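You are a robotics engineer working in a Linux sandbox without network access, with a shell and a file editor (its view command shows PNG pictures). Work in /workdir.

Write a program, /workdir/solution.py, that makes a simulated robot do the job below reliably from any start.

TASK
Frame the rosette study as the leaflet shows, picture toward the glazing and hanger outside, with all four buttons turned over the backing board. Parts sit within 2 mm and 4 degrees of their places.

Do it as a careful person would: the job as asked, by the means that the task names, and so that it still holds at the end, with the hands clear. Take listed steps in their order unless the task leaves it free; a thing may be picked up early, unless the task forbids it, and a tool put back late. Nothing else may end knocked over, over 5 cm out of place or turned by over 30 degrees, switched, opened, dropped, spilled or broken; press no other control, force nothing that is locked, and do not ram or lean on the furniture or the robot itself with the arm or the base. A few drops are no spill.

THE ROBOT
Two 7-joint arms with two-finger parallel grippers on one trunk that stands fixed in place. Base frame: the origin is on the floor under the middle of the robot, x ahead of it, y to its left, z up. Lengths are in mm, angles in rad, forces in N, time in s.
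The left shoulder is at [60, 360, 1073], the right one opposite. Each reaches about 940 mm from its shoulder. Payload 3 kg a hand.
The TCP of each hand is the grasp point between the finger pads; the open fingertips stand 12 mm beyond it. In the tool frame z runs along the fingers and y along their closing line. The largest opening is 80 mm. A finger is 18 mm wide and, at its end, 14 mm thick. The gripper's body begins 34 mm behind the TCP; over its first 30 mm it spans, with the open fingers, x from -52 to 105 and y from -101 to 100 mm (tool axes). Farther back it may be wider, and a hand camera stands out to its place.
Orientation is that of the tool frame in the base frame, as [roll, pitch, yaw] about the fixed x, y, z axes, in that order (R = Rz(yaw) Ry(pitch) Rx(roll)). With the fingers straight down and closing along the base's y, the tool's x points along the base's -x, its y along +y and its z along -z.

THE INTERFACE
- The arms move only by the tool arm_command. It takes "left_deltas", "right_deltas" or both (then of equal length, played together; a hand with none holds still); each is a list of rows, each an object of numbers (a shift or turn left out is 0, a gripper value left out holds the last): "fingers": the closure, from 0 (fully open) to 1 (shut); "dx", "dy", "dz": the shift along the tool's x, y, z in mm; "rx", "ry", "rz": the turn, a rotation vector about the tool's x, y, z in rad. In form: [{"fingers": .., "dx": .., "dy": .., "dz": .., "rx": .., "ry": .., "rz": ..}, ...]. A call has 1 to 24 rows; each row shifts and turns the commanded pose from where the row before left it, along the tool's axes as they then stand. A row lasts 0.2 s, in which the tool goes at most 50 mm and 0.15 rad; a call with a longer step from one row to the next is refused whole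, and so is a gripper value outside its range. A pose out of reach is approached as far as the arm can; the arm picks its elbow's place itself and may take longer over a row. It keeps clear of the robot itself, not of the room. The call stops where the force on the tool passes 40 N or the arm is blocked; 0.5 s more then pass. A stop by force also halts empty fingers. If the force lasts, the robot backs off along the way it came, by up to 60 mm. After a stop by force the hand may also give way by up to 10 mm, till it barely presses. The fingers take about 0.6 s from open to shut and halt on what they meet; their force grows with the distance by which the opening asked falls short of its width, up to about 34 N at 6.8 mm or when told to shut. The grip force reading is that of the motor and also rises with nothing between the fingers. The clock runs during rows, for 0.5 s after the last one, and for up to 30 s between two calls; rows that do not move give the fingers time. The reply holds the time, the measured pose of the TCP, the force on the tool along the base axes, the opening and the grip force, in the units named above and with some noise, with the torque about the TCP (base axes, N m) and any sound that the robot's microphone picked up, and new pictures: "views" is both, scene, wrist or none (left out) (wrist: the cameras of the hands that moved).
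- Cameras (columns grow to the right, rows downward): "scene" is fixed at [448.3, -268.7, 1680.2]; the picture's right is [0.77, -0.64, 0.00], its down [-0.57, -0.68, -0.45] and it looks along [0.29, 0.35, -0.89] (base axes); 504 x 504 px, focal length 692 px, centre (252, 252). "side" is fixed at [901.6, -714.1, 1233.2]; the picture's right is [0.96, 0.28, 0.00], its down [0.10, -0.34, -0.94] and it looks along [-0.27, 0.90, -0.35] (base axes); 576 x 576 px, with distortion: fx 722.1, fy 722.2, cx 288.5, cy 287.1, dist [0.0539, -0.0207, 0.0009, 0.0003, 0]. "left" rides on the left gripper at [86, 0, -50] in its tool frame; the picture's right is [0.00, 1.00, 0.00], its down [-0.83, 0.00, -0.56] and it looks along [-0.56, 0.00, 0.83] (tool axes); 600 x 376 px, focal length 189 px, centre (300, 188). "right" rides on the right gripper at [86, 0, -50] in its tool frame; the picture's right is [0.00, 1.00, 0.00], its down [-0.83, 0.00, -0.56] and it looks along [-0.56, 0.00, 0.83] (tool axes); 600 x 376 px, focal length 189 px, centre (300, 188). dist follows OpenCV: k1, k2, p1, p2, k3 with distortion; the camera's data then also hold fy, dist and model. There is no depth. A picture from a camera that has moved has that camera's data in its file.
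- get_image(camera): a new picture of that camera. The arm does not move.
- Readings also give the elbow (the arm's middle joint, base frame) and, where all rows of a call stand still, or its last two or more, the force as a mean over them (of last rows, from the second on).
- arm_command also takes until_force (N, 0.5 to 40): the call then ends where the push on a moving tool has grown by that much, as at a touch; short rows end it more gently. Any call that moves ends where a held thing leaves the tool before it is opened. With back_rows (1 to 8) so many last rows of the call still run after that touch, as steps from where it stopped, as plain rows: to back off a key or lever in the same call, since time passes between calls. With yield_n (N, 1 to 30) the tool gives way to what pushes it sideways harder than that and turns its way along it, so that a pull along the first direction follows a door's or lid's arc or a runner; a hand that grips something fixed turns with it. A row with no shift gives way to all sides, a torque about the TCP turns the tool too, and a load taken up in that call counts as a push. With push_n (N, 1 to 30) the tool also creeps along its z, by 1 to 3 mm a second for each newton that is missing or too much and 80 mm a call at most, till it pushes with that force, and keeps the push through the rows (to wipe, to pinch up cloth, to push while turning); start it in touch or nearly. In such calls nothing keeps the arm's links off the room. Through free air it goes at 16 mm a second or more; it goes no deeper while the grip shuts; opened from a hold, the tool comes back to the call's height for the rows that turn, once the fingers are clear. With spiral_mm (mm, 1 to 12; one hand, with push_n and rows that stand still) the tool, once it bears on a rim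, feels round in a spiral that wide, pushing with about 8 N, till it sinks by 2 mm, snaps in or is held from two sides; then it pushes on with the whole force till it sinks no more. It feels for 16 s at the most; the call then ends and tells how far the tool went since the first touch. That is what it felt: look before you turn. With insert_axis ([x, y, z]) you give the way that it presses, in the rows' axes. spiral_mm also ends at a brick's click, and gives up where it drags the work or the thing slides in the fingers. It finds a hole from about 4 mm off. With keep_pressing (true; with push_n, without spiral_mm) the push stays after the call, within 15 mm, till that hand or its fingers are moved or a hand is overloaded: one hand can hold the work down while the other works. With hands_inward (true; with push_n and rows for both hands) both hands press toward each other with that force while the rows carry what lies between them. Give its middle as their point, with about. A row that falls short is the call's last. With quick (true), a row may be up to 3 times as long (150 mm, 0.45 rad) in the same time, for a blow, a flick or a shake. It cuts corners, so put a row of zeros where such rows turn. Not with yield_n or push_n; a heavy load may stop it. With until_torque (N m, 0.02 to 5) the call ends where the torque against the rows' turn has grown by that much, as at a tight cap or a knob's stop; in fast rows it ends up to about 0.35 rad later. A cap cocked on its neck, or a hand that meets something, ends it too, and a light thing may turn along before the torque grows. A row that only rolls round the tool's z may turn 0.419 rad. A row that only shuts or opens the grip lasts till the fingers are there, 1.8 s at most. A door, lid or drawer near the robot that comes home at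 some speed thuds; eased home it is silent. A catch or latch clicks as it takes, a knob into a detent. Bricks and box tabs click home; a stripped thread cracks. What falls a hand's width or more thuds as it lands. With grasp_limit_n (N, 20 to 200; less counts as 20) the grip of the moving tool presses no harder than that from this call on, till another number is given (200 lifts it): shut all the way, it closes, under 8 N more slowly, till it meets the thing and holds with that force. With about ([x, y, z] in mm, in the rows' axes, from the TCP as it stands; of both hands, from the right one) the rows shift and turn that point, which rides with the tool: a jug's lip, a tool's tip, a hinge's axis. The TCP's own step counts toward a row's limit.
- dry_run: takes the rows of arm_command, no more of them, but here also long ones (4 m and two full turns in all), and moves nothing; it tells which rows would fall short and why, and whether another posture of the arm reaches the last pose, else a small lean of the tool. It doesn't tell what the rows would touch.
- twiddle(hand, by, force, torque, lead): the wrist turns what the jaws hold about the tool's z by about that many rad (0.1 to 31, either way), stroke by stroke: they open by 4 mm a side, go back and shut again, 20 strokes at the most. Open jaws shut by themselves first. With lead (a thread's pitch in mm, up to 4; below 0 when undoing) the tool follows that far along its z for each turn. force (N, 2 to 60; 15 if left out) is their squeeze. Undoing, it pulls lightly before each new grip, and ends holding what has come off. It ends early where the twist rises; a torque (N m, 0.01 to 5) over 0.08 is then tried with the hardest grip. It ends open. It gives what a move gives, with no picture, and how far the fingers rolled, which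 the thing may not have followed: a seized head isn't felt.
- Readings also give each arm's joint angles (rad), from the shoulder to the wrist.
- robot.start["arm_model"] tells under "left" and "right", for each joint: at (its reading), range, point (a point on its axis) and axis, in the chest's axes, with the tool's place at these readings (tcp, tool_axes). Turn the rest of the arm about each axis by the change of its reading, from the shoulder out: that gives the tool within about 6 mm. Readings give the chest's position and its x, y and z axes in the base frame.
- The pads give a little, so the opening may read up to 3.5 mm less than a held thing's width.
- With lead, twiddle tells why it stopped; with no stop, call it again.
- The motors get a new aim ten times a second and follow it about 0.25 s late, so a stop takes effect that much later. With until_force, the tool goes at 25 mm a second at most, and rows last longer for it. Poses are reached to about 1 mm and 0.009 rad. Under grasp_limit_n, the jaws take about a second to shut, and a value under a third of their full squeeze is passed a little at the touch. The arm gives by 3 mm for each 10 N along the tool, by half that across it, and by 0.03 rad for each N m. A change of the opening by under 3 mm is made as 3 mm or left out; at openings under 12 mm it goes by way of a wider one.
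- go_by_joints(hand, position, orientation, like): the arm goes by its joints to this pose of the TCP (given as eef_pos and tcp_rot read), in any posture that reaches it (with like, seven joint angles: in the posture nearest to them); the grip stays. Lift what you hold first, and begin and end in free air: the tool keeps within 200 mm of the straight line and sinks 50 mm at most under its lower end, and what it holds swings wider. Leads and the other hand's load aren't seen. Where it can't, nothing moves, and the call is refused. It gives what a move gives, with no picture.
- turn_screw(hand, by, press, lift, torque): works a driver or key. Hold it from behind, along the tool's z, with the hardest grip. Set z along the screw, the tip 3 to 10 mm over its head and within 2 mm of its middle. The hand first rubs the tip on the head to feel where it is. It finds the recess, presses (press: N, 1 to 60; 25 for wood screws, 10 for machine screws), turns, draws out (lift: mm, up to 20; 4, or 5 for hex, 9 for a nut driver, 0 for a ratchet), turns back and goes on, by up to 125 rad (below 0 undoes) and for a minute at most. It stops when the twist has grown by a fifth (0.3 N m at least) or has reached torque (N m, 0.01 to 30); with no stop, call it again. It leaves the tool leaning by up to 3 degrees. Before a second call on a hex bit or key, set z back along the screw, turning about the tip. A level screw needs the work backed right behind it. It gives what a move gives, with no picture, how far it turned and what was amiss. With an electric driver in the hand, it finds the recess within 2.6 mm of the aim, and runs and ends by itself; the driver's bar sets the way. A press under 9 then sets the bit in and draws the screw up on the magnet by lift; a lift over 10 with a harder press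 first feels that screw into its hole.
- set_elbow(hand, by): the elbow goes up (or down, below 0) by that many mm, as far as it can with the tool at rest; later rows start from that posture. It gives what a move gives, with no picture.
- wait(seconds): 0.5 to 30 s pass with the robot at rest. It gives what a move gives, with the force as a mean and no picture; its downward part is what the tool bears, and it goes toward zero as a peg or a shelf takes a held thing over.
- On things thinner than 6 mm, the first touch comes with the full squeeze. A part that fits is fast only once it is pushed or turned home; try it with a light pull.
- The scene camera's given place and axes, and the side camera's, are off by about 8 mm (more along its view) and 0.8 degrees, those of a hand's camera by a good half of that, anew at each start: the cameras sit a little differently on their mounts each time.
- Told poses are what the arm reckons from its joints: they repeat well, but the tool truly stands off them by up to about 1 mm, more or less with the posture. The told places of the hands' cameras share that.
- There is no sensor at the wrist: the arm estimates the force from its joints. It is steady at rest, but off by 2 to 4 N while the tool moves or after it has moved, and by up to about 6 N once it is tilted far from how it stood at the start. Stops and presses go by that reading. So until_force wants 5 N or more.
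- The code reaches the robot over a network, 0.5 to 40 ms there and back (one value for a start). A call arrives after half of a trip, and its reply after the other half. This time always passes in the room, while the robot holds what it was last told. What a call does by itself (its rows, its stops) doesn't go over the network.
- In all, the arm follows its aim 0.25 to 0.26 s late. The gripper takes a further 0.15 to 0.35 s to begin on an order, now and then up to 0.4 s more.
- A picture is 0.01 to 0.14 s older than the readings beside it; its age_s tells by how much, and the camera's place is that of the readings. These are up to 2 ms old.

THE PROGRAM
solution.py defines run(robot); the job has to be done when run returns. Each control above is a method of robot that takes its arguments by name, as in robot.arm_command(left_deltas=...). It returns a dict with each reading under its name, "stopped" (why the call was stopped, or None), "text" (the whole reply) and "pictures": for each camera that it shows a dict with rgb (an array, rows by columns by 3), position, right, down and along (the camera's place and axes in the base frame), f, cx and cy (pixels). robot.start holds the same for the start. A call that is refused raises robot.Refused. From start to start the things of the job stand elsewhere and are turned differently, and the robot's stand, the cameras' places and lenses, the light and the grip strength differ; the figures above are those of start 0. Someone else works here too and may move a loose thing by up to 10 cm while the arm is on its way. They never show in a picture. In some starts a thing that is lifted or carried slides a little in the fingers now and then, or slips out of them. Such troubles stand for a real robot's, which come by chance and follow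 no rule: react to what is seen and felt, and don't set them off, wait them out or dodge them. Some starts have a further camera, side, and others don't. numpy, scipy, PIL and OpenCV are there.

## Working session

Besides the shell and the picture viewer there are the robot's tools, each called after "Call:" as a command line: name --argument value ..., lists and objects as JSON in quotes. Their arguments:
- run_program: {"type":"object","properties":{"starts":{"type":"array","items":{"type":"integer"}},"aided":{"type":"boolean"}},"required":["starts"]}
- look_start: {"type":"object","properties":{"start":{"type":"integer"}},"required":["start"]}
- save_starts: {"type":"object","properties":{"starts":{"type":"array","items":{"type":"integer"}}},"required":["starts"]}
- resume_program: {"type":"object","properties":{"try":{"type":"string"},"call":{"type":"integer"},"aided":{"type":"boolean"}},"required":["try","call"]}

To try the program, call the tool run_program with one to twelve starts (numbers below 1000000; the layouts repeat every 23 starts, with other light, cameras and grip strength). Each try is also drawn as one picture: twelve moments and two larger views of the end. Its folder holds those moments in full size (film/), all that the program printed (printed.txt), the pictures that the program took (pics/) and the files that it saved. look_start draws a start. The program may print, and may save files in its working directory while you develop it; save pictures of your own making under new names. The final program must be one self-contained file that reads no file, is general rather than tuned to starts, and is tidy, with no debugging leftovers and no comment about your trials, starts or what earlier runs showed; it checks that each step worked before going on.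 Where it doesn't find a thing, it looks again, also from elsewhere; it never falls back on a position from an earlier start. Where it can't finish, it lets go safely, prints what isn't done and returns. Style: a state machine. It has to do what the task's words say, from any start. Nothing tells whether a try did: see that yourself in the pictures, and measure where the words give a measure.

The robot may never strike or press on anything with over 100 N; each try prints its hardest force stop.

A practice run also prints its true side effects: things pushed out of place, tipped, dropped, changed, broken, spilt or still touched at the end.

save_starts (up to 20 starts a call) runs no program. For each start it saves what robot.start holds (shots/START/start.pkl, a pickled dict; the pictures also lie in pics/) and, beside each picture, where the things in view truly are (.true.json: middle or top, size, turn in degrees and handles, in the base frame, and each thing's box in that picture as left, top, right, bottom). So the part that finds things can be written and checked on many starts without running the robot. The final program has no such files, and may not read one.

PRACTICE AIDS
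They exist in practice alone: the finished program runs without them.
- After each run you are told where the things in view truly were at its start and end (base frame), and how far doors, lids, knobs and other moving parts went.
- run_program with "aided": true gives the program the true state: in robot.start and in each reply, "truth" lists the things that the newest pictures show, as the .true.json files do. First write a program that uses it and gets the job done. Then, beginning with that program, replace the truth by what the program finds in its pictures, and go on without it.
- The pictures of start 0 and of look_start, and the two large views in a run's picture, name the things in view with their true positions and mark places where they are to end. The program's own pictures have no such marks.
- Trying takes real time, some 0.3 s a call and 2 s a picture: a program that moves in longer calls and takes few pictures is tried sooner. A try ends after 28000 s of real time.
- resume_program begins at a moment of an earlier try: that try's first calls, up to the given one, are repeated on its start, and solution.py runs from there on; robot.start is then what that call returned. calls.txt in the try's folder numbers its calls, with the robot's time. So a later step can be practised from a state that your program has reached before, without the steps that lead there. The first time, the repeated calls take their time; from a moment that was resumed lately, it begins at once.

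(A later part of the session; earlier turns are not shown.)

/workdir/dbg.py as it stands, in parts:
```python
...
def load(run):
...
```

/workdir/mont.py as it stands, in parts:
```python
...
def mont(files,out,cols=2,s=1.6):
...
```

View /workdir/m.png

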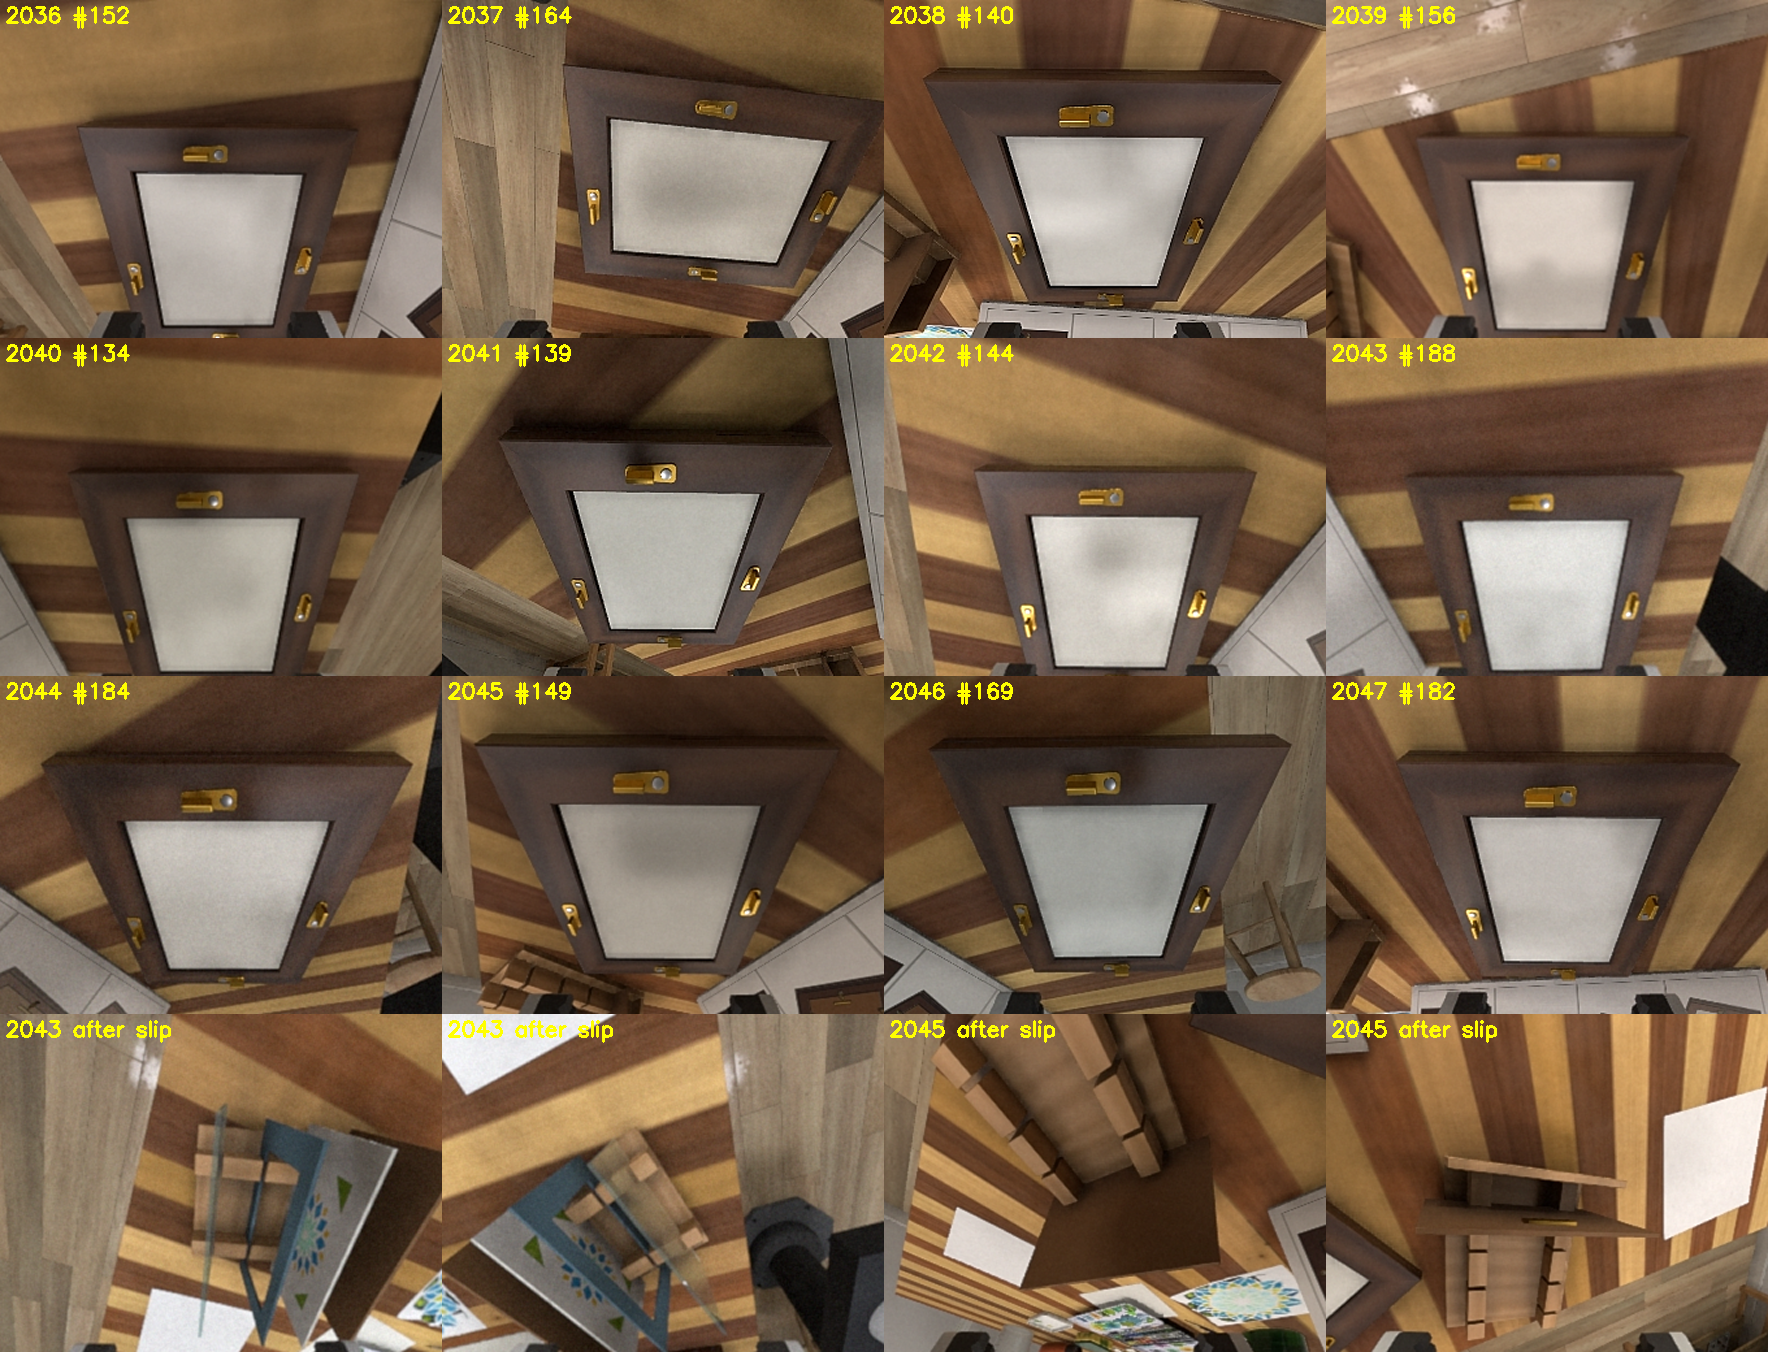

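Call:
run_program --starts '[2048,2049,2050,2051,2052,2053,2054,2055,2056,2057,2058]'

```text
start 2048: the program ran to its end; ended at 328 s after 232 calls; force stops 0; side effects: none; picture: runs/046_start2048/film.png
truly, at the start (base frame, mm): picture frame middle [595.0, 159.0, 769.0], turned -38.0 degrees; glazing pane middle [720.0, -40.0, 821.0], turned -45.0 degrees; window mount middle [747.0, -13.0, 821.0], turned -45.0 degrees; rosette study middle [771.0, 11.0, 821.0], turned -45.0 degrees; backing board middle [797.0, 38.0, 821.0], turned -45.0 degrees; left turn button middle [520.0, 205.0, 782.0], turned to 0.0 degrees (shut 0.0, open 90.0); back turn button middle [628.0, 217.0, 782.0], turned to 0.0 degrees (shut 0.0, open 90.0); framing leaflet middle [721.0, 361.0, 893.0], turned -45.0 degrees; front turn button middle [563.0, 101.0, 782.0], turned to 0.0 degrees (shut 0.0, open 90.0); right turn button middle [671.0, 112.0, 782.0], turned to 0.0 degrees (shut 0.0, open 90.0); framing rack middle [762.0, 2.0, 797.0], turned -45.0 degrees
truly, at the end (base frame, mm): picture frame middle [594.0, 169.0, 769.0], turned -37.0 degrees; glazing pane middle [595.0, 169.0, 768.0], turned -37.0 degrees; window mount middle [594.0, 169.0, 771.0], turned -38.0 degrees; rosette study middle [594.0, 170.0, 773.0], turned -37.0 degrees; backing board middle [594.0, 170.0, 777.0], turned -37.0 degrees; back turn button middle [628.0, 214.0, 782.0], turned to 89.7 degrees (shut 0.0, open 90.0); front turn button middle [561.0, 124.0, 782.0], turned to 88.6 degrees (shut 0.0, open 90.0); left turn button middle [532.0, 216.0, 782.0], turned to 90.0 degrees (shut 0.0, open 90.0); right turn button middle [657.0, 122.0, 782.0], turned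 to 88.1 degrees (shut 0.0, open 90.0); framing leaflet middle [721.0, 361.0, 893.0], turned -45.0 degrees; framing rack middle [762.0, 2.0, 797.0], turned -45.0 degrees; brush drawer middle [570.0, 273.0, 648.0], slid to 0.0 (shut 0.0, open 300.0)
truly, parts that move: left turn button turns from 0 (shut) to 90 (open) degrees: 0 at the start, 0 to 90 on the way, 90 at the end; back turn button turns from 0 (shut) to 90 (open) degrees: 0 at the start, 0 to 89.7 on the way, 89.7 at the end; front turn button turns from 0 (shut) to 90 (open) degrees: 0 at the start, 0 to 88.9 on the way, 88.6 at the end; right turn button turns from 0 (shut) to 90 (open) degrees: 0 at the start, 0 to 88.1 on the way, 88.1 at the end; brush drawer slides from 0 (shut) to 300 (open) mm: 0 at the start, 0 to 0 on the way, 0 at the end

start 2049: the program ran to its end; ended at 341 s after 223 calls; force stops 0; side effects: none; picture: runs/046_start2049/film.png
truly, at the start (base frame, mm): picture frame middle [572.0, 40.0, 769.0], turned -60.0 degrees; glazing pane middle [774.0, -221.0, 821.0], turned -11.0 degrees; window mount middle [781.0, -184.0, 821.0], turned -11.0 degrees; rosette study middle [788.0, -150.0, 821.0], turned -11.0 degrees; backing board middle [795.0, -114.0, 821.0], turned -11.0 degrees; left turn button middle [519.0, 111.0, 782.0], turned to 0.0 degrees (shut 0.0, open 90.0); back turn button middle [624.0, 82.0, 782.0], turned to 0.0 degrees (shut 0.0, open 90.0); framing leaflet middle [721.0, 219.0, 893.0], turned -45.0 degrees; front turn button middle [519.0, -1.0, 782.0], turned to 0.0 degrees (shut 0.0, open 90.0); right turn button middle [624.0, -31.0, 782.0], turned to 0.0 degrees (shut 0.0, open 90.0); brush drawer middle [570.0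, 131.0, 648.0], slid to 0.0 (shut 0.0, open 300.0); framing rack middle [785.0, -162.0, 797.0], turned -11.0 degrees
truly, at the end (base frame, mm): picture frame middle [559.0, 24.0, 769.0], turned -58.0 degrees; glazing pane middle [558.0, 25.0, 768.0], turned 122.0 degrees; window mount middle [559.0, 24.0, 771.0], turned 122.0 degrees; rosette study middle [559.0, 24.0, 773.0], turned 122.0 degrees; backing board middle [559.0, 24.0, 777.0], turned 122.0 degrees; back turn button middle [606.0, 54.0, 782.0], turned to 89.1 degrees (shut 0.0, open 90.0); front turn button middle [511.0, -6.0, 782.0], turned to 89.3 degrees (shut 0.0, open 90.0); left turn button middle [517.0, 90.0, 782.0], turned to 89.6 degrees (shut 0.0, open 90.0); right turn button middle [601.0, -41.0, 782.0], turned to 88.5 degrees (shut 0.0, open 90.0); framing leaflet middle [721.0, 219.0, 893.0], turned -45.0 degrees; brush drawer middle [570.0, 131.0, 648.0], slid to 0.0 (shut 0.0, open 300.0); framing rack middle [785.0, -162.0, 797.0], turned -11.0 degrees
truly, parts that move: left turn button turns from 0 (shut) to 90 (open) degrees: 0 at the start, 0 to 89.6 on the way, 89.6 at the end; back turn button turns from 0 (shut) to 90 (open) degrees: 0 at the start, 0 to 89.1 on the way, 89.1 at the end; front turn button turns from 0 (shut) to 90 (open) degrees: 0 at the start, 0 to 89.3 on the way, 89.3 at the end; right turn button turns from 0 (shut) to 90 (open) degrees: 0 at the start, 0 to 88.5 on the way, 88.5 at the end; brush drawer slides from 0 (shut) to 300 (open) mm: 0 at the start, 0 to 0 on the way, 0 at the end; mixing flap turns from 0 (shut) to 180 (open) degrees: 180 at the start, 180 to 180 on the way, 180 at the end; small watercolour block cover turns from 0 (shut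) to 180 (open) degrees: -0 at the start, -0 to -0 on the way, -0 at the end

start 2050: the program ran to its end; ended at 387 s after 270 calls; force stops 0; side effects: none; picture: runs/046_start2050/film.png
truly, at the start (base frame, mm): picture frame middle [693.0, -87.0, 769.0], turned -143.0 degrees; glazing pane middle [815.0, -272.0, 821.0], turned -40.0 degrees; window mount middle [840.0, -243.0, 821.0], turned -40.0 degrees; rosette study middle [862.0, -217.0, 821.0], turned -40.0 degrees; backing board middle [886.0, -189.0, 821.0], turned -40.0 degrees; framing leaflet middle [793.0, 138.0, 893.0], turned -45.0 degrees; front turn button middle [646.0, -40.0, 782.0], turned to 0.0 degrees (shut 0.0, open 90.0); left turn button middle [758.0, -27.0, 782.0], turned to 0.0 degrees (shut 0.0, open 90.0); right turn button middle [628.0, -148.0, 782.0], turned to 0.0 degrees (shut 0.0, open 90.0); back turn button middle [740.0, -135.0, 782.0], turned to 0.0 degrees (shut 0.0, open 90.0); brush drawer middle [640.0, 61.0, 648.0], slid to 0.0 (shut 0.0, open 300.0)
truly, at the end (base frame, mm): picture frame middle [688.0, -76.0, 769.0], turned -146.0 degrees; glazing pane middle [688.0, -76.0, 768.0], turned 34.0 degrees; window mount middle [687.0, -77.0, 771.0], turned 34.0 degrees; rosette study middle [688.0, -76.0, 773.0], turned 34.0 degrees; backing board middle [688.0, -76.0, 777.0], turned 34.0 degrees; front turn button middle [656.0, -30.0, 782.0], turned to 90.2 degrees (shut 0.0, open 90.0); back turn button middle [719.0, -123.0, 782.0], turned to 89.8 degrees (shut 0.0, open 90.0); right turn button middle [623.0, -120.0, 782.0], turned to 90.4 degrees (shut 0.0, open 90.0); left turn button middle [752.0, -33.0, 782.0],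 turned to 89.5 degrees (shut 0.0, open 90.0); framing leaflet middle [793.0, 138.0, 893.0], turned -45.0 degrees; framing rack middle [838.0, -239.0, 797.0], turned -40.0 degrees; brush drawer middle [640.0, 61.0, 648.0], slid to 0.0 (shut 0.0, open 300.0); flower painting middle [1070.0, -19.0, 761.0], its own corners [[956.0, -16.0, 762.0], [1083.0, -128.0, 763.0], [1181.0, -21.0, 762.0], [1060.0, 92.0, 762.0]], 100% lying open
truly, parts that move: front turn button turns from 0 (shut) to 90 (open) degrees: 0 at the start, 0 to 90.2 on the way, 90.2 at the end; left turn button turns from 0 (shut) to 90 (open) degrees: 0 at the start, 0 to 89.5 on the way, 89.5 at the end; right turn button turns from 0 (shut) to 90 (open) degrees: 0 at the start, 0 to 90.4 on the way, 90.4 at the end; back turn button turns from 0 (shut) to 90 (open) degrees: 0 at the start, 0 to 89.8 on the way, 89.8 at the end; brush drawer slides from 0 (shut) to 300 (open) mm: 0 at the start, 0 to 0 on the way, 0 at the end; mixing flap turns from 0 (shut) to 180 (open) degrees: 180 at the start, 180 to 180 on the way, 180 at the end; small watercolour block cover turns from 0 (shut) to 180 (open) degrees: -0 at the start, -0 to -0 on the way, -0 at the end

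start 2051: the program ran to its end; ended at 412 s after 277 calls; force stops 0; side effects: none; picture: runs/046_start2051/film.png
truly, at the start (base frame, mm): picture frame middle [661.0, 1.0, 769.0], turned 124.0 degrees; glazing pane middle [810.0, -198.0, 821.0], turned -67.0 degrees; window mount middle [844.0, -183.0, 821.0], turned -67.0 degrees; rosette study middle [876.0, -169.0, 821.0], turned -67.0 degrees; backing board middle [910.0, -155.0, 821.0], turned -67.0 degrees; framing leaflet middle [792.0, 219.0, 893.0], turned -45.0 degrees; right turn button middle [604.0, 69.0, 782.0], turned to 0.0 degrees (shut 0.0, open 90.0); front turn button middle [710.0, 46.0, 782.0], turned to 0.0 degrees (shut 0.0, open 90.0); back turn button middle [612.0, -44.0, 782.0], turned to 0.0 degrees (shut 0.0, open 90.0); left turn button middle [718.0, -66.0, 782.0], turned to 0.0 degrees (shut 0.0, open 90.0); brush drawer middle [640.0, 132.0, 648.0], slid to 0.0 (shut 0.0, open 300.0); sketching pencil middle [875.0, 455.0, 764.0], turned 49.0 degrees; pencil sketch middle [749.0, 538.0, 760.0], its own corners [[639.0, 555.0, 761.0], [743.0, 426.0, 761.0], [860.0, 521.0, 761.0], [756.0, 649.0, 761.0]], 100% lying open
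truly, at the end (base frame, mm): picture frame middle [666.0, -2.0, 769.0], turned 126.0 degrees; glazing pane middle [665.0, -2.0, 768.0], turned -54.0 degrees; window mount middle [665.0, -2.0, 771.0], turned -54.0 degrees; rosette study middle [665.0, -2.0, 773.0], turned -54.0 degrees; backing board middle [666.0, -2.0, 777.0], turned -54.0 degrees; front turn button middle [711.0, 30.0, 782.0], turned to 90.7 degrees (shut 0.0, open 90.0); back turn button middle [620.0, -36.0, 782.0], turned to 89.0 degrees (shut 0.0, open 90.0); left turn button middle [711.0, -66.0, 782.0], turned to 90.5 degrees (shut 0.0, open 90.0); right turn button middle [620.0, 61.0, 782.0], turned to 90.7 degrees (shut 0.0, open 90.0); framing leaflet middle [792.0, 219.0, 893.0], turned -45.0 degrees; framing rack middle [864.0, -173.0, 797.0], turned -66.0 degrees; brush drawer middle [640.0, 132.0, 648.0], slid to 0.0 (shut 0.0, open 300.0); small watercolour block cover middle [458.0, 869.0, 872.0], turned to -0.0 degrees (shut 0.0, open 180.0)
truly, parts that move: right turn button turns from 0 (shut) to 90 (open) degrees: 0 at the start, 0 to 90.7 on the way, 90.7 at the end; front turn button turns from 0 (shut) to 90 (open) degrees: 0 at the start, 0 to 90.7 on the way, 90.7 at the end; back turn button turns from 0 (shut) to 90 (open) degrees: 0 at the start, 0 to 89.3 on the way, 89 at the end; left turn button turns from 0 (shut) to 90 (open) degrees: 0 at the start, 0 to 90.5 on the way, 90.5 at the end; brush drawer slides from 0 (shut) to 300 (open) mm: 0 at the start, 0 to 0 on the way, 0 at the end; small watercolour block cover turns from 0 (shut) to 180 (open) degrees: -0 at the start, -0 to -0 on the way, -0 at the end; mixing flap turns from 0 (shut) to 180 (open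) degrees: 180 at the start, 180 to 180 on the way, 180 at the end

start 2052: the program ran to its end; ended at 351 s after 229 calls; force stops 0; side effects: none; picture: runs/046_start2052/film.png
truly, at the start (base frame, mm): picture frame middle [486.0, -218.0, 769.0], turned -155.0 degrees; glazing pane middle [443.0, -499.0, 821.0], turned -72.0 degrees; window mount middle [479.0, -487.0, 821.0], turned -72.0 degrees; rosette study middle [511.0, -476.0, 821.0], turned -72.0 degrees; backing board middle [547.0, -465.0, 821.0], turned -72.0 degrees; framing rack middle [499.0, -480.0, 797.0], turned -72.0 degrees; front turn button middle [448.0, -162.0, 782.0], turned to 0.0 degrees (shut 0.0, open 90.0); left turn button middle [561.0, -171.0, 782.0], turned to 0.0 degrees (shut 0.0, open 90.0); right turn button middle [411.0, -265.0, 782.0], turned to 0.0 degrees (shut 0.0, open 90.0); blank sheet middle [480.0, -810.0, 760.0], its own corners [[399.0, -733.0, 761.0], [411.0, -898.0, 761.0], [560.0, -887.0, 761.0], [549.0, -723.0, 761.0]], 100% lying open; back turn button middle [523.0, -273.0, 782.0], turned to 0.0 degrees (shut 0.0, open 90.0); framing leaflet middle [726.0, -258.0, 893.0], turned -90.0 degrees
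truly, at the end (base frame, mm): picture frame middle [465.0, -225.0, 769.0], turned -152.0 degrees; glazing pane middle [466.0, -225.0, 768.0], turned -152.0 degrees; window mount middle [465.0, -225.0, 771.0], turned -151.0 degrees; rosette study middle [465.0, -226.0, 773.0], turned -151.0 degrees; backing board middle [465.0, -226.0, 777.0], turned -151.0 degrees; back turn button middle [492.0, -275.0, 782.0], turned to 89.8 degrees (shut 0.0, open 90.0); front turn button middle [439.0, -176.0, 782.0], turned to 89.6 degrees (shut 0.0, open 90.0); right turn button middle [397.0, -262.0, 782.0], turned to 89.8 degrees (shut 0.0, open 90.0); left turn button middle [534.0, -188.0, 782.0], turned to 89.8 degrees (shut 0.0, open 90.0); framing leaflet middle [726.0, -258.0, 893.0], turned -90.0 degrees; framing rack middle [499.0, -480.0, 797.0], turned -72.0 degrees; brush drawer middle [546.0, -210.0, 648.0], slid to 0.0 (shut 0.0, open 300.0)
truly, parts that move: front turn button turns from 0 (shut) to 90 (open) degrees: 0 at the start, 0 to 89.7 on the way, 89.6 at the end; left turn button turns from 0 (shut) to 90 (open) degrees: 0 at the start, 0 to 89.8 on the way, 89.8 at the end; right turn button turns from 0 (shut) to 90 (open) degrees: 0 at the start, 0 to 89.8 on the way, 89.8 at the end; back turn button turns from 0 (shut) to 90 (open) degrees: 0 at the start, 0 to 89.8 on the way, 89.8 at the end; brush drawer slides from 0 (shut) to 300 (open) mm: 0 at the start, 0 to 0 on the way, 0 at the end; mixing flap turns from 0 (shut) to 180 (open) degrees: 180 at the start, 180 to 180 on the way, 180 at the end

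start 2053: the program ran to its end; ended at 384 s after 244 calls; force stops 0; side effects: none; picture: runs/046_start2053/film.png
truly, at the start (base frame, mm): picture frame middle [553.0, 124.0, 769.0], turned 102.0 degrees; glazing pane middle [732.0, -129.0, 821.0], turned -26.0 degrees; window mount middle [748.0, -95.0, 821.0], turned -26.0 degrees; rosette study middle [763.0, -64.0, 821.0], turned -26.0 degrees; backing board middle [779.0, -31.0, 821.0], turned -26.0 degrees; framing leaflet middle [721.0, 290.0, 893.0], turned -45.0 degrees; front turn button middle [616.0, 148.0, 782.0], turned to 0.0 degrees (shut 0.0, open 90.0); right turn button middle [525.0, 208.0, 782.0], turned to 0.0 degrees (shut 0.0, open 90.0); left turn button middle [582.0, 40.0, 782.0], turned to 0.0 degrees (shut 0.0, open 90.0); back turn button middle [491.0, 100.0, 782.0], turned to 0.0 degrees (shut 0.0, open 90.0); framing rack middle [758.0, -75.0, 797.0], turned -26.0 degrees; brush drawer middle [570.0, 202.0, 648.0], slid to 0.0 (shut 0.0, open 300.0); sketching pencil middle [804.0, 526.0, 764.0], turned 49.0 degrees; flower painting middle [999.0, 123.0, 761.0], its own corners [[885.0, 125.0, 762.0], [1012.0, 13.0, 763.0], [1110.0, 120.0, 762.0], [989.0, 233.0, 762.0]], 100% lying open
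truly, at the end (base frame, mm): picture frame middle [548.0, 126.0, 769.0], turned 104.0 degrees; glazing pane middle [548.0, 126.0, 768.0], turned 105.0 degrees; window mount middle [547.0, 127.0, 771.0], turned 104.0 degrees; rosette study middle [548.0, 127.0, 773.0], turned 104.0 degrees; backing board middle [547.0, 127.0, 777.0], turned 104.0 degrees; front turn button middle [602.0, 140.0, 782.0], turned to 89.5 degrees (shut 0.0, open 90.0); back turn button middle [493.0, 111.0, 782.0], turned to 88.8 degrees (shut 0.0, open 90.0); right turn button middle [528.0, 201.0, 782.0], turned to 89.3 degrees (shut 0.0, open 90.0); left turn button middle [567.0, 50.0, 782.0], turned to 90.0 degrees (shut 0.0, open 90.0); framing leaflet middle [721.0, 290.0, 893.0], turned -45.0 degrees; brush drawer middle [570.0, 202.0, 648.0], slid to 0.0 (shut 0.0, open 300.0); framing rack middle [758.0, -75.0, 797.0], turned -26.0 degrees
truly, parts that move: front turn button turns from 0 (shut) to 90 (open) degrees: 0 at the start, 0 to 89.5 on the way, 89.5 at the end; right turn button turns from 0 (shut) to 90 (open) degrees: 0 at the start, 0 to 89.3 on the way, 89.3 at the end; left turn button turns from 0 (shut) to 90 (open) degrees: 0 at the start, 0 to 90 on the way, 90 at the end; back turn button turns from 0 (shut) to 90 (open) degrees: 0 at the start, 0 to 88.8 on the way, 88.8 at the end; brush drawer slides from 0 (shut) to 300 (open) mm: 0 at the start, 0 to 0 on the way, 0 at the end; mixing flap turns from 0 (shut) to 180 (open) degrees: 180 at the start, 180 to 180 on the way, 180 at the end

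start 2054: the program ran to its end; ended at 359 s after 247 calls; force stops 0; side effects: none; picture: runs/046_start2054/film.png
truly, at the start (base frame, mm): picture frame middle [583.0, 93.0, 769.0], turned 147.0 degrees; glazing pane middle [749.0, -147.0, 821.0], turned -47.0 degrees; window mount middle [776.0, -122.0, 821.0], turned -47.0 degrees; rosette study middle [801.0, -98.0, 821.0], turned -47.0 degrees; backing board middle [828.0, -73.0, 821.0], turned -47.0 degrees; framing leaflet middle [756.0, 255.0, 893.0], turned -45.0 degrees; front turn button middle [611.0, 154.0, 782.0], turned to 0.0 degrees (shut 0.0, open 90.0); right turn button middle [504.0, 133.0, 782.0], turned to 0.0 degrees (shut 0.0, open 90.0); left turn button middle [663.0, 54.0, 782.0], turned to 0.0 degrees (shut 0.0, open 90.0); back turn button middle [556.0, 32.0, 782.0], turned to 0.0 degrees (shut 0.0, open 90.0); framing rack middle [792.0, -106.0, 797.0], turned -47.0 degrees; brush drawer middle [605.0, 167.0, 648.0], slid to 0.0 (shut 0.0, open 300.0); mop brush middle [893.0, 451.0, 766.0], turned 48.0 degrees
truly, at the end (base frame, mm): picture frame middle [576.0, 78.0, 769.0], turned 148.0 degrees; glazing pane middle [576.0, 78.0, 768.0], turned -32.0 degrees; window mount middle [576.0, 78.0, 771.0], turned -32.0 degrees; rosette study middle [576.0, 78.0, 773.0], turned -32.0 degrees; backing board middle [575.0, 78.0, 777.0], turned -31.0 degrees; front turn button middle [605.0, 126.0, 782.0], turned to 90.5 degrees (shut 0.0, open 90.0); back turn button middle [546.0, 30.0, 782.0], turned to 88.9 degrees (shut 0.0, open 90.0); left turn button middle [642.0, 37.0, 782.0], turned to 88.3 degrees (shut 0.0, open 90.0); right turn button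 middle [509.0, 119.0, 782.0], turned to 90.0 degrees (shut 0.0, open 90.0); framing leaflet middle [756.0, 255.0, 893.0], turned -45.0 degrees; brush drawer middle [605.0, 167.0, 648.0], slid to 0.0 (shut 0.0, open 300.0); framing rack middle [792.0, -107.0, 797.0], turned -47.0 degrees
truly, parts that move: front turn button turns from 0 (shut) to 90 (open) degrees: 0 at the start, 0 to 90.5 on the way, 90.5 at the end; right turn button turns from 0 (shut) to 90 (open) degrees: 0 at the start, 0 to 90 on the way, 90 at the end; left turn button turns from 0 (shut) to 90 (open) degrees: 0 at the start, 0 to 88.3 on the way, 88.3 at the end; back turn button turns from 0 (shut) to 90 (open) degrees: 0 at the start, 0 to 89 on the way, 88.9 at the end; brush drawer slides from 0 (shut) to 300 (open) mm: 0 at the start, 0 to 0 on the way, 0 at the end

start 2055: the program ran to its end; ended at 413 s after 267 calls; force stops 0; side effects: none; picture: runs/046_start2055/film.png
truly, at the start (base frame, mm): picture frame middle [586.0, 79.0, 769.0], turned 34.0 degrees; glazing pane middle [713.0, -113.0, 821.0], turned -26.0 degrees; window mount middle [729.0, -79.0, 821.0], turned -26.0 degrees; rosette study middle [744.0, -48.0, 821.0], turned -26.0 degrees; backing board middle [760.0, -15.0, 821.0], turned -26.0 degrees; framing leaflet middle [724.0, 287.0, 893.0], turned -44.0 degrees; right turn button middle [653.0, 136.0, 782.0], turned to 0.0 degrees (shut 0.0, open 90.0); back turn button middle [541.0, 129.0, 782.0], turned to 0.0 degrees (shut 0.0, open 90.0); front turn button middle [630.0, 30.0, 782.0], turned to 0.0 degrees (shut 0.0, open 90.0); left turn button middle [518.0, 22.0, 782.0], turned to 0.0 degrees (shut 0.0, open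 90.0); framing rack middle [738.0, -60.0, 797.0], turned -26.0 degrees; brush drawer middle [570.0, 202.0, 648.0], slid to 0.0 (shut 0.0, open 300.0)
truly, at the end (base frame, mm): picture frame middle [586.0, 79.0, 769.0], turned 34.0 degrees; glazing pane middle [585.0, 80.0, 768.0], turned 34.0 degrees; window mount middle [585.0, 79.0, 771.0], turned 33.0 degrees; rosette study middle [585.0, 80.0, 773.0], turned 34.0 degrees; backing board middle [585.0, 79.0, 777.0], turned 34.0 degrees; back turn button middle [554.0, 126.0, 782.0], turned to 90.1 degrees (shut 0.0, open 90.0); front turn button middle [617.0, 33.0, 782.0], turned to 89.0 degrees (shut 0.0, open 90.0); right turn button middle [650.0, 123.0, 782.0], turned to 88.0 degrees (shut 0.0, open 90.0); left turn button middle [521.0, 36.0, 782.0], turned to 90.0 degrees (shut 0.0, open 90.0); framing leaflet middle [724.0, 287.0, 893.0], turned -44.0 degrees; framing rack middle [739.0, -58.0, 797.0], turned -26.0 degrees; brush drawer middle [570.0, 202.0, 648.0], slid to 0.0 (shut 0.0, open 300.0)
truly, parts that move: right turn button turns from 0 (shut) to 90 (open) degrees: 0 at the start, 0 to 88 on the way, 88 at the end; back turn button turns from 0 (shut) to 90 (open) degrees: 0 at the start, 0 to 90.1 on the way, 90.1 at the end; front turn button turns from 0 (shut) to 90 (open) degrees: 0 at the start, 0 to 89 on the way, 89 at the end; left turn button turns from 0 (shut) to 90 (open) degrees: 0 at the start, 0 to 90.2 on the way, 90 at the end; brush drawer slides from 0 (shut) to 300 (open) mm: 0 at the start, 0 to 0 on the way, 0 at the end; mixing flap turns from 0 (shut) to 180 (open) degrees: 180 at the start, 180 to 180 on the way, 180 at the end

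start 2056: the program ran to its end; ended at 367 s after 256 calls; force stops 0; side effects: none; picture: runs/046_start2056/film.png
truly, at the start (base frame, mm): picture frame middle [723.0, 142.0, 769.0], turned -94.0 degrees; glazing pane middle [673.0, -100.0, 821.0], turned -83.0 degrees; window mount middle [710.0, -96.0, 821.0], turned -83.0 degrees; rosette study middle [745.0, -92.0, 821.0], turned -83.0 degrees; backing board middle [781.0, -88.0, 821.0], turned -83.0 degrees; front turn button middle [657.0, 137.0, 782.0], turned to 0.0 degrees (shut 0.0, open 90.0); left turn button middle [720.0, 230.0, 782.0], turned to 0.0 degrees (shut 0.0, open 90.0); blank sheet middle [730.0, -360.0, 760.0], its own corners [[649.0, -283.0, 761.0], [661.0, -448.0, 761.0], [810.0, -437.0, 761.0], [799.0, -273.0, 761.0]], 100% lying open; right turn button middle [726.0, 53.0, 782.0], turned to 0.0 degrees (shut 0.0, open 90.0); back turn button middle [790.0, 146.0, 782.0], turned to 0.0 degrees (shut 0.0, open 90.0); framing rack middle [732.0, -93.0, 797.0], turned -83.0 degrees; brush drawer middle [796.0, 240.0, 648.0], slid to 0.0 (shut 0.0, open 300.0)
truly, at the end (base frame, mm): picture frame middle [733.0, 145.0, 769.0], turned -96.0 degrees; glazing pane middle [733.0, 146.0, 768.0], turned -96.0 degrees; window mount middle [732.0, 146.0, 771.0], turned -96.0 degrees; rosette study middle [732.0, 146.0, 773.0], turned -96.0 degrees; backing board middle [732.0, 146.0, 777.0], turned -96.0 degrees; front turn button middle [677.0, 151.0, 782.0], turned to 89.9 degrees (shut 0.0, open 90.0); back turn button middle [789.0, 140.0, 782.0], turned to 88.8 degrees (shut 0.0, open 90.0); left turn button middle [741.0, 223.0, 782.0], turned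 to 90.9 degrees (shut 0.0, open 90.0); right turn button middle [725.0, 68.0, 782.0], turned to 89.9 degrees (shut 0.0, open 90.0); framing leaflet middle [965.0, 195.0, 893.0], turned -90.0 degrees; framing rack middle [733.0, -90.0, 797.0], turned -84.0 degrees; brush drawer middle [796.0, 240.0, 648.0], slid to 0.0 (shut 0.0, open 300.0)
truly, parts that move: front turn button turns from 0 (shut) to 90 (open) degrees: 0 at the start, 0 to 89.9 on the way, 89.9 at the end; left turn button turns from 0 (shut) to 90 (open) degrees: 0 at the start, 0 to 90.9 on the way, 90.9 at the end; right turn button turns from 0 (shut) to 90 (open) degrees: 0 at the start, 0 to 89.9 on the way, 89.9 at the end; back turn button turns from 0 (shut) to 90 (open) degrees: 0 at the start, 0 to 88.8 on the way, 88.8 at the end; brush drawer slides from 0 (shut) to 300 (open) mm: 0 at the start, 0 to 0 on the way, 0 at the end

start 2057: the program ran to its end; ended at 410 s after 278 calls; force stops 0; side effects: none; picture: runs/046_start2057/film.png
truly, at the start (base frame, mm): picture frame middle [487.0, -285.0, 769.0], turned -99.0 degrees; glazing pane middle [428.0, -594.0, 821.0], turned -84.0 degrees; window mount middle [465.0, -590.0, 821.0], turned -84.0 degrees; rosette study middle [499.0, -586.0, 821.0], turned -84.0 degrees; backing board middle [536.0, -582.0, 821.0], turned -84.0 degrees; left turn button middle [491.0, -196.0, 782.0], turned to 0.0 degrees (shut 0.0, open 90.0); right turn button middle [483.0, -373.0, 782.0], turned to 0.0 degrees (shut 0.0, open 90.0); framing rack middle [487.0, -587.0, 797.0], turned -84.0 degrees; back turn button middle [554.0, -285.0, 782.0], turned to 0.0 degrees (shut 0.0, open 90.0); front turn button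 middle [421.0, -284.0, 782.0], turned to 0.0 degrees (shut 0.0, open 90.0); framing leaflet middle [714.0, -261.0, 893.0], turned -91.0 degrees; brush drawer middle [546.0, -210.0, 648.0], slid to 0.0 (shut 0.0, open 300.0); blank sheet middle [480.0, -810.0, 760.0], its own corners [[399.0, -733.0, 761.0], [411.0, -898.0, 761.0], [561.0, -887.0, 761.0], [549.0, -722.0, 761.0]], 100% lying open
truly, at the end (base frame, mm): picture frame middle [460.0, -283.0, 769.0], turned -100.0 degrees; glazing pane middle [459.0, -283.0, 768.0], turned 80.0 degrees; window mount middle [459.0, -283.0, 771.0], turned 80.0 degrees; rosette study middle [459.0, -283.0, 773.0], turned 80.0 degrees; backing board middle [459.0, -283.0, 777.0], turned 80.0 degrees; front turn button middle [404.0, -274.0, 782.0], turned to 89.5 degrees (shut 0.0, open 90.0); back turn button middle [515.0, -293.0, 782.0], turned to 89.5 degrees (shut 0.0, open 90.0); right turn button middle [446.0, -360.0, 782.0], turned to 90.0 degrees (shut 0.0, open 90.0); left turn button middle [473.0, -206.0, 782.0], turned to 89.3 degrees (shut 0.0, open 90.0); framing leaflet middle [714.0, -261.0, 893.0], turned -91.0 degrees; brush drawer middle [546.0, -210.0, 648.0], slid to 0.0 (shut 0.0, open 300.0); framing rack middle [483.0, -588.0, 797.0], turned -84.0 degrees
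truly, parts that move: left turn button turns from 0 (shut) to 90 (open) degrees: 0 at the start, 0 to 89.3 on the way, 89.3 at the end; right turn button turns from 0 (shut) to 90 (open) degrees: 0 at the start, 0 to 90 on the way, 90 at the end; back turn button turns from 0 (shut) to 90 (open) degrees: 0 at the start, 0 to 89.5 on the way, 89.5 at the end; front turn button turns from 0 (shut) to 90 (open) degrees: 0 at the start, 0 to 89.5 on the way, 89.5 at the end; brush drawer slides from 0 (shut) to 300 (open) mm: 0 at the start, 0 to 0 on the way, 0 at the end; mixing flap turns from 0 (shut) to 180 (open) degrees: 180 at the start, 180 to 180 on the way, 180 at the end
pick: stopped in row 4 (right hand): the held thing left the tool; the commanded pose is now the measured one

start 2058: the program ran to its end; ended at 360 s after 247 calls; force stops 0; side effects: none; picture: runs/046_start2058/film.png
truly, at the start (base frame, mm): picture frame middle [489.0, -255.0, 769.0], turned -179.0 degrees; glazing pane middle [444.0, -521.0, 821.0], turned -123.0 degrees; window mount middle [475.0, -541.0, 821.0], turned -123.0 degrees; rosette study middle [504.0, -560.0, 821.0], turned -123.0 degrees; backing board middle [535.0, -580.0, 821.0], turned -123.0 degrees; framing leaflet middle [715.0, -256.0, 893.0], turned -90.0 degrees; front turn button middle [478.0, -190.0, 782.0], turned to 0.0 degrees (shut 0.0, open 90.0); left turn button middle [577.0, -243.0, 782.0], turned to 0.0 degrees (shut 0.0, open 90.0); blank sheet middle [480.0, -810.0, 760.0], its own corners [[399.0, -733.0, 761.0], [411.0, -898.0, 761.0], [561.0, -887.0, 761.0], [549.0, -722.0, 761.0]], 100% lying open; right turn button middle [401.0, -267.0, 782.0], turned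 to 0.0 degrees (shut 0.0, open 90.0); back turn button middle [500.0, -321.0, 782.0], turned to 0.0 degrees (shut 0.0, open 90.0)
truly, at the end (base frame, mm): picture frame middle [490.0, -258.0, 769.0], turned -176.0 degrees; glazing pane middle [490.0, -258.0, 768.0], turned -176.0 degrees; window mount middle [489.0, -257.0, 771.0], turned -176.0 degrees; rosette study middle [490.0, -257.0, 773.0], turned -176.0 degrees; backing board middle [489.0, -257.0, 777.0], turned -176.0 degrees; front turn button middle [486.0, -202.0, 782.0], turned to 89.9 degrees (shut 0.0, open 90.0); back turn button middle [494.0, -313.0, 782.0], turned to 89.6 degrees (shut 0.0, open 90.0); right turn button middle [412.0, -263.0, 782.0], turned to 89.3 degrees (shut 0.0, open 90.0); left turn button middle [567.0, -252.0, 782.0], turned to 89.6 degrees (shut 0.0, open 90.0); framing leaflet middle [715.0, -256.0, 893.0], turned -90.0 degrees; brush drawer middle [546.0, -210.0, 648.0], slid to 0.0 (shut 0.0, open 300.0); framing rack middle [494.0, -553.0, 797.0], turned -123.0 degrees
truly, parts that move: front turn button turns from 0 (shut) to 90 (open) degrees: 0 at the start, 0 to 89.9 on the way, 89.9 at the end; left turn button turns from 0 (shut) to 90 (open) degrees: 0 at the start, 0 to 89.6 on the way, 89.6 at the end; right turn button turns from 0 (shut) to 90 (open) degrees: 0 at the start, 0 to 89.3 on the way, 89.3 at the end; back turn button turns from 0 (shut) to 90 (open) degrees: 0 at the start, 0 to 89.6 on the way, 89.6 at the end; brush drawer slides from 0 (shut) to 300 (open) mm: 0 at the start, 0 to 0 on the way, 0 at the end; mixing flap turns from 0 (shut) to 180 (open) degrees: 180 at the start, 180 to 180 on the way, 180 at the end
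```

```bash
cd /workdir && python3 - <<'EOF'
import glob,cv2,mont,json,numpy as np
ims=[]
def tile(f,t):
    im=cv2.imread(f)[0:260,130:470]; im=cv2.convertScaleAbs(im,alpha=1.35); cv2.putText(im,t,(5,18),0,.55,(0,255,255),2); ims.append(im)
for d in sorted(glob.glob('runs/046*')):
    fs=[f for f in sorted(glob.glob(d+'/pics/*.png')) if int(f.split('/')[-1][:3])>22]
    def pale(f):
        j=json.load(open(f[:-3]+'json'))
        if j['position'][2]>990: return 0
        b,g,r=cv2.imread(f)[90:190,260:340].astype(float).transpose(2,0,1)
        return ((r<1.35*b)&(b<1.1*r)&(g>95)).mean()*g.mean()
    tile(max(fs,key=pale),d[-4:]+' study'); tile(fs[-1],d[-4:]+' end')
fs=sorted(glob.glob('runs/046_start2057/pics/*.png')); n=[int(f.split('/')[-1][:3]) for f in fs]
seek=[fs[i] for i in range(1,len(n)) if n[i]>22 and n[i]-n[i-1]==2]; print(seek)
for f in seek[:2]: tile(f,'2057 after slip')
mont.mont(ims,'m.png',6,0.95)
EOF
md5sum solution.py prog.py runs/046_start2058/solution.py; grep -n "open(\|pickle\|imwrite\|truth\|sleep\|print(" solution.py; cat runs/046*/printed.txt
```

```text
['runs/046_start2057/pics/042_right.png', 'runs/046_start2057/pics/048_right.png', 'runs/046_start2057/pics/053_right.png']
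d23e52beb368f315beea6d0ee5a096bc  solution.py
d23e52beb368f315beea6d0ee5a096bc  prog.py
d23e52beb368f315beea6d0ee5a096bc  runs/046_start2058/solution.py
1588:                print(f"{state.name.lower()}: {trouble}")
1648:        print("The frame, the rack and the leaflet couldn't all be found.")
1936:            print(f"Not done: the {sheet.name} isn't in the frame.")
1938:            print(f"Not done: {len(self.frame.open_buttons())} of the buttons aren't turned.")
1941:                print(f"Not done: the {thing.name} isn't back in its place.")
pick: stopped in row 4 (right hand): the held thing left the tool; the commanded pose is now the measured one
```

View /workdir/m.png

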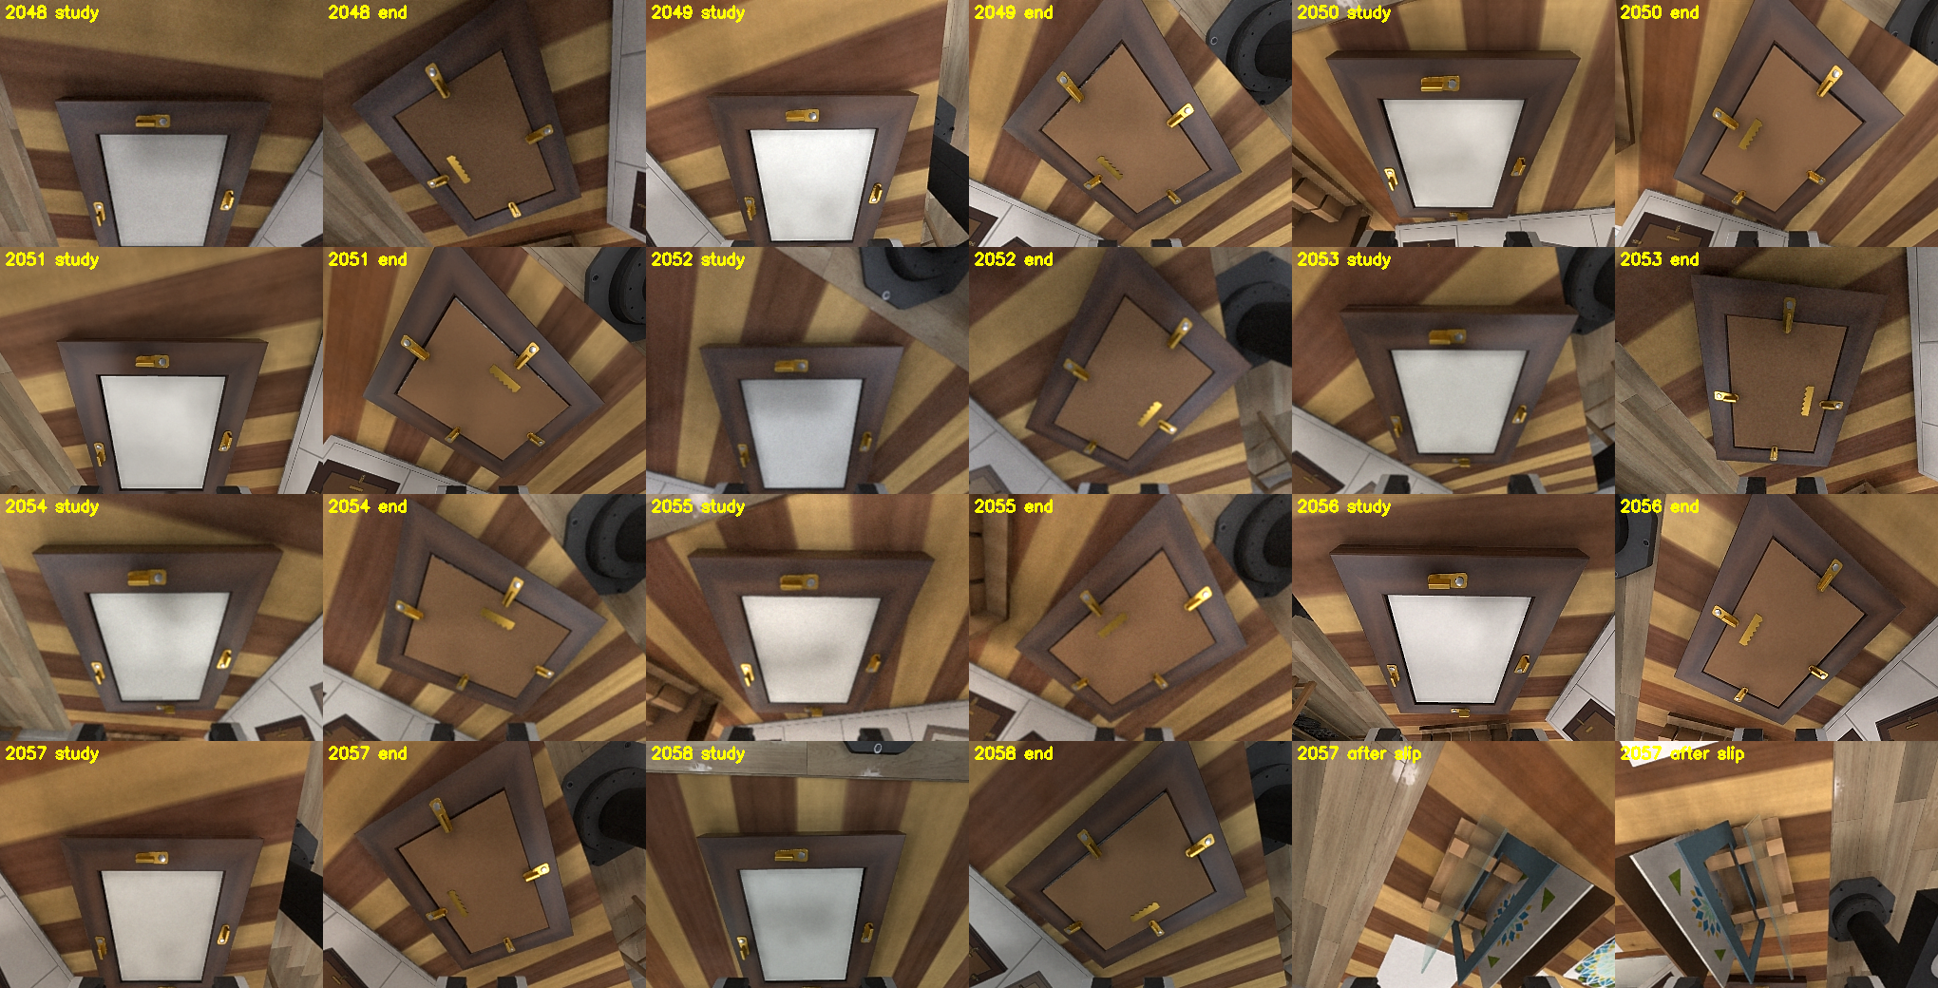

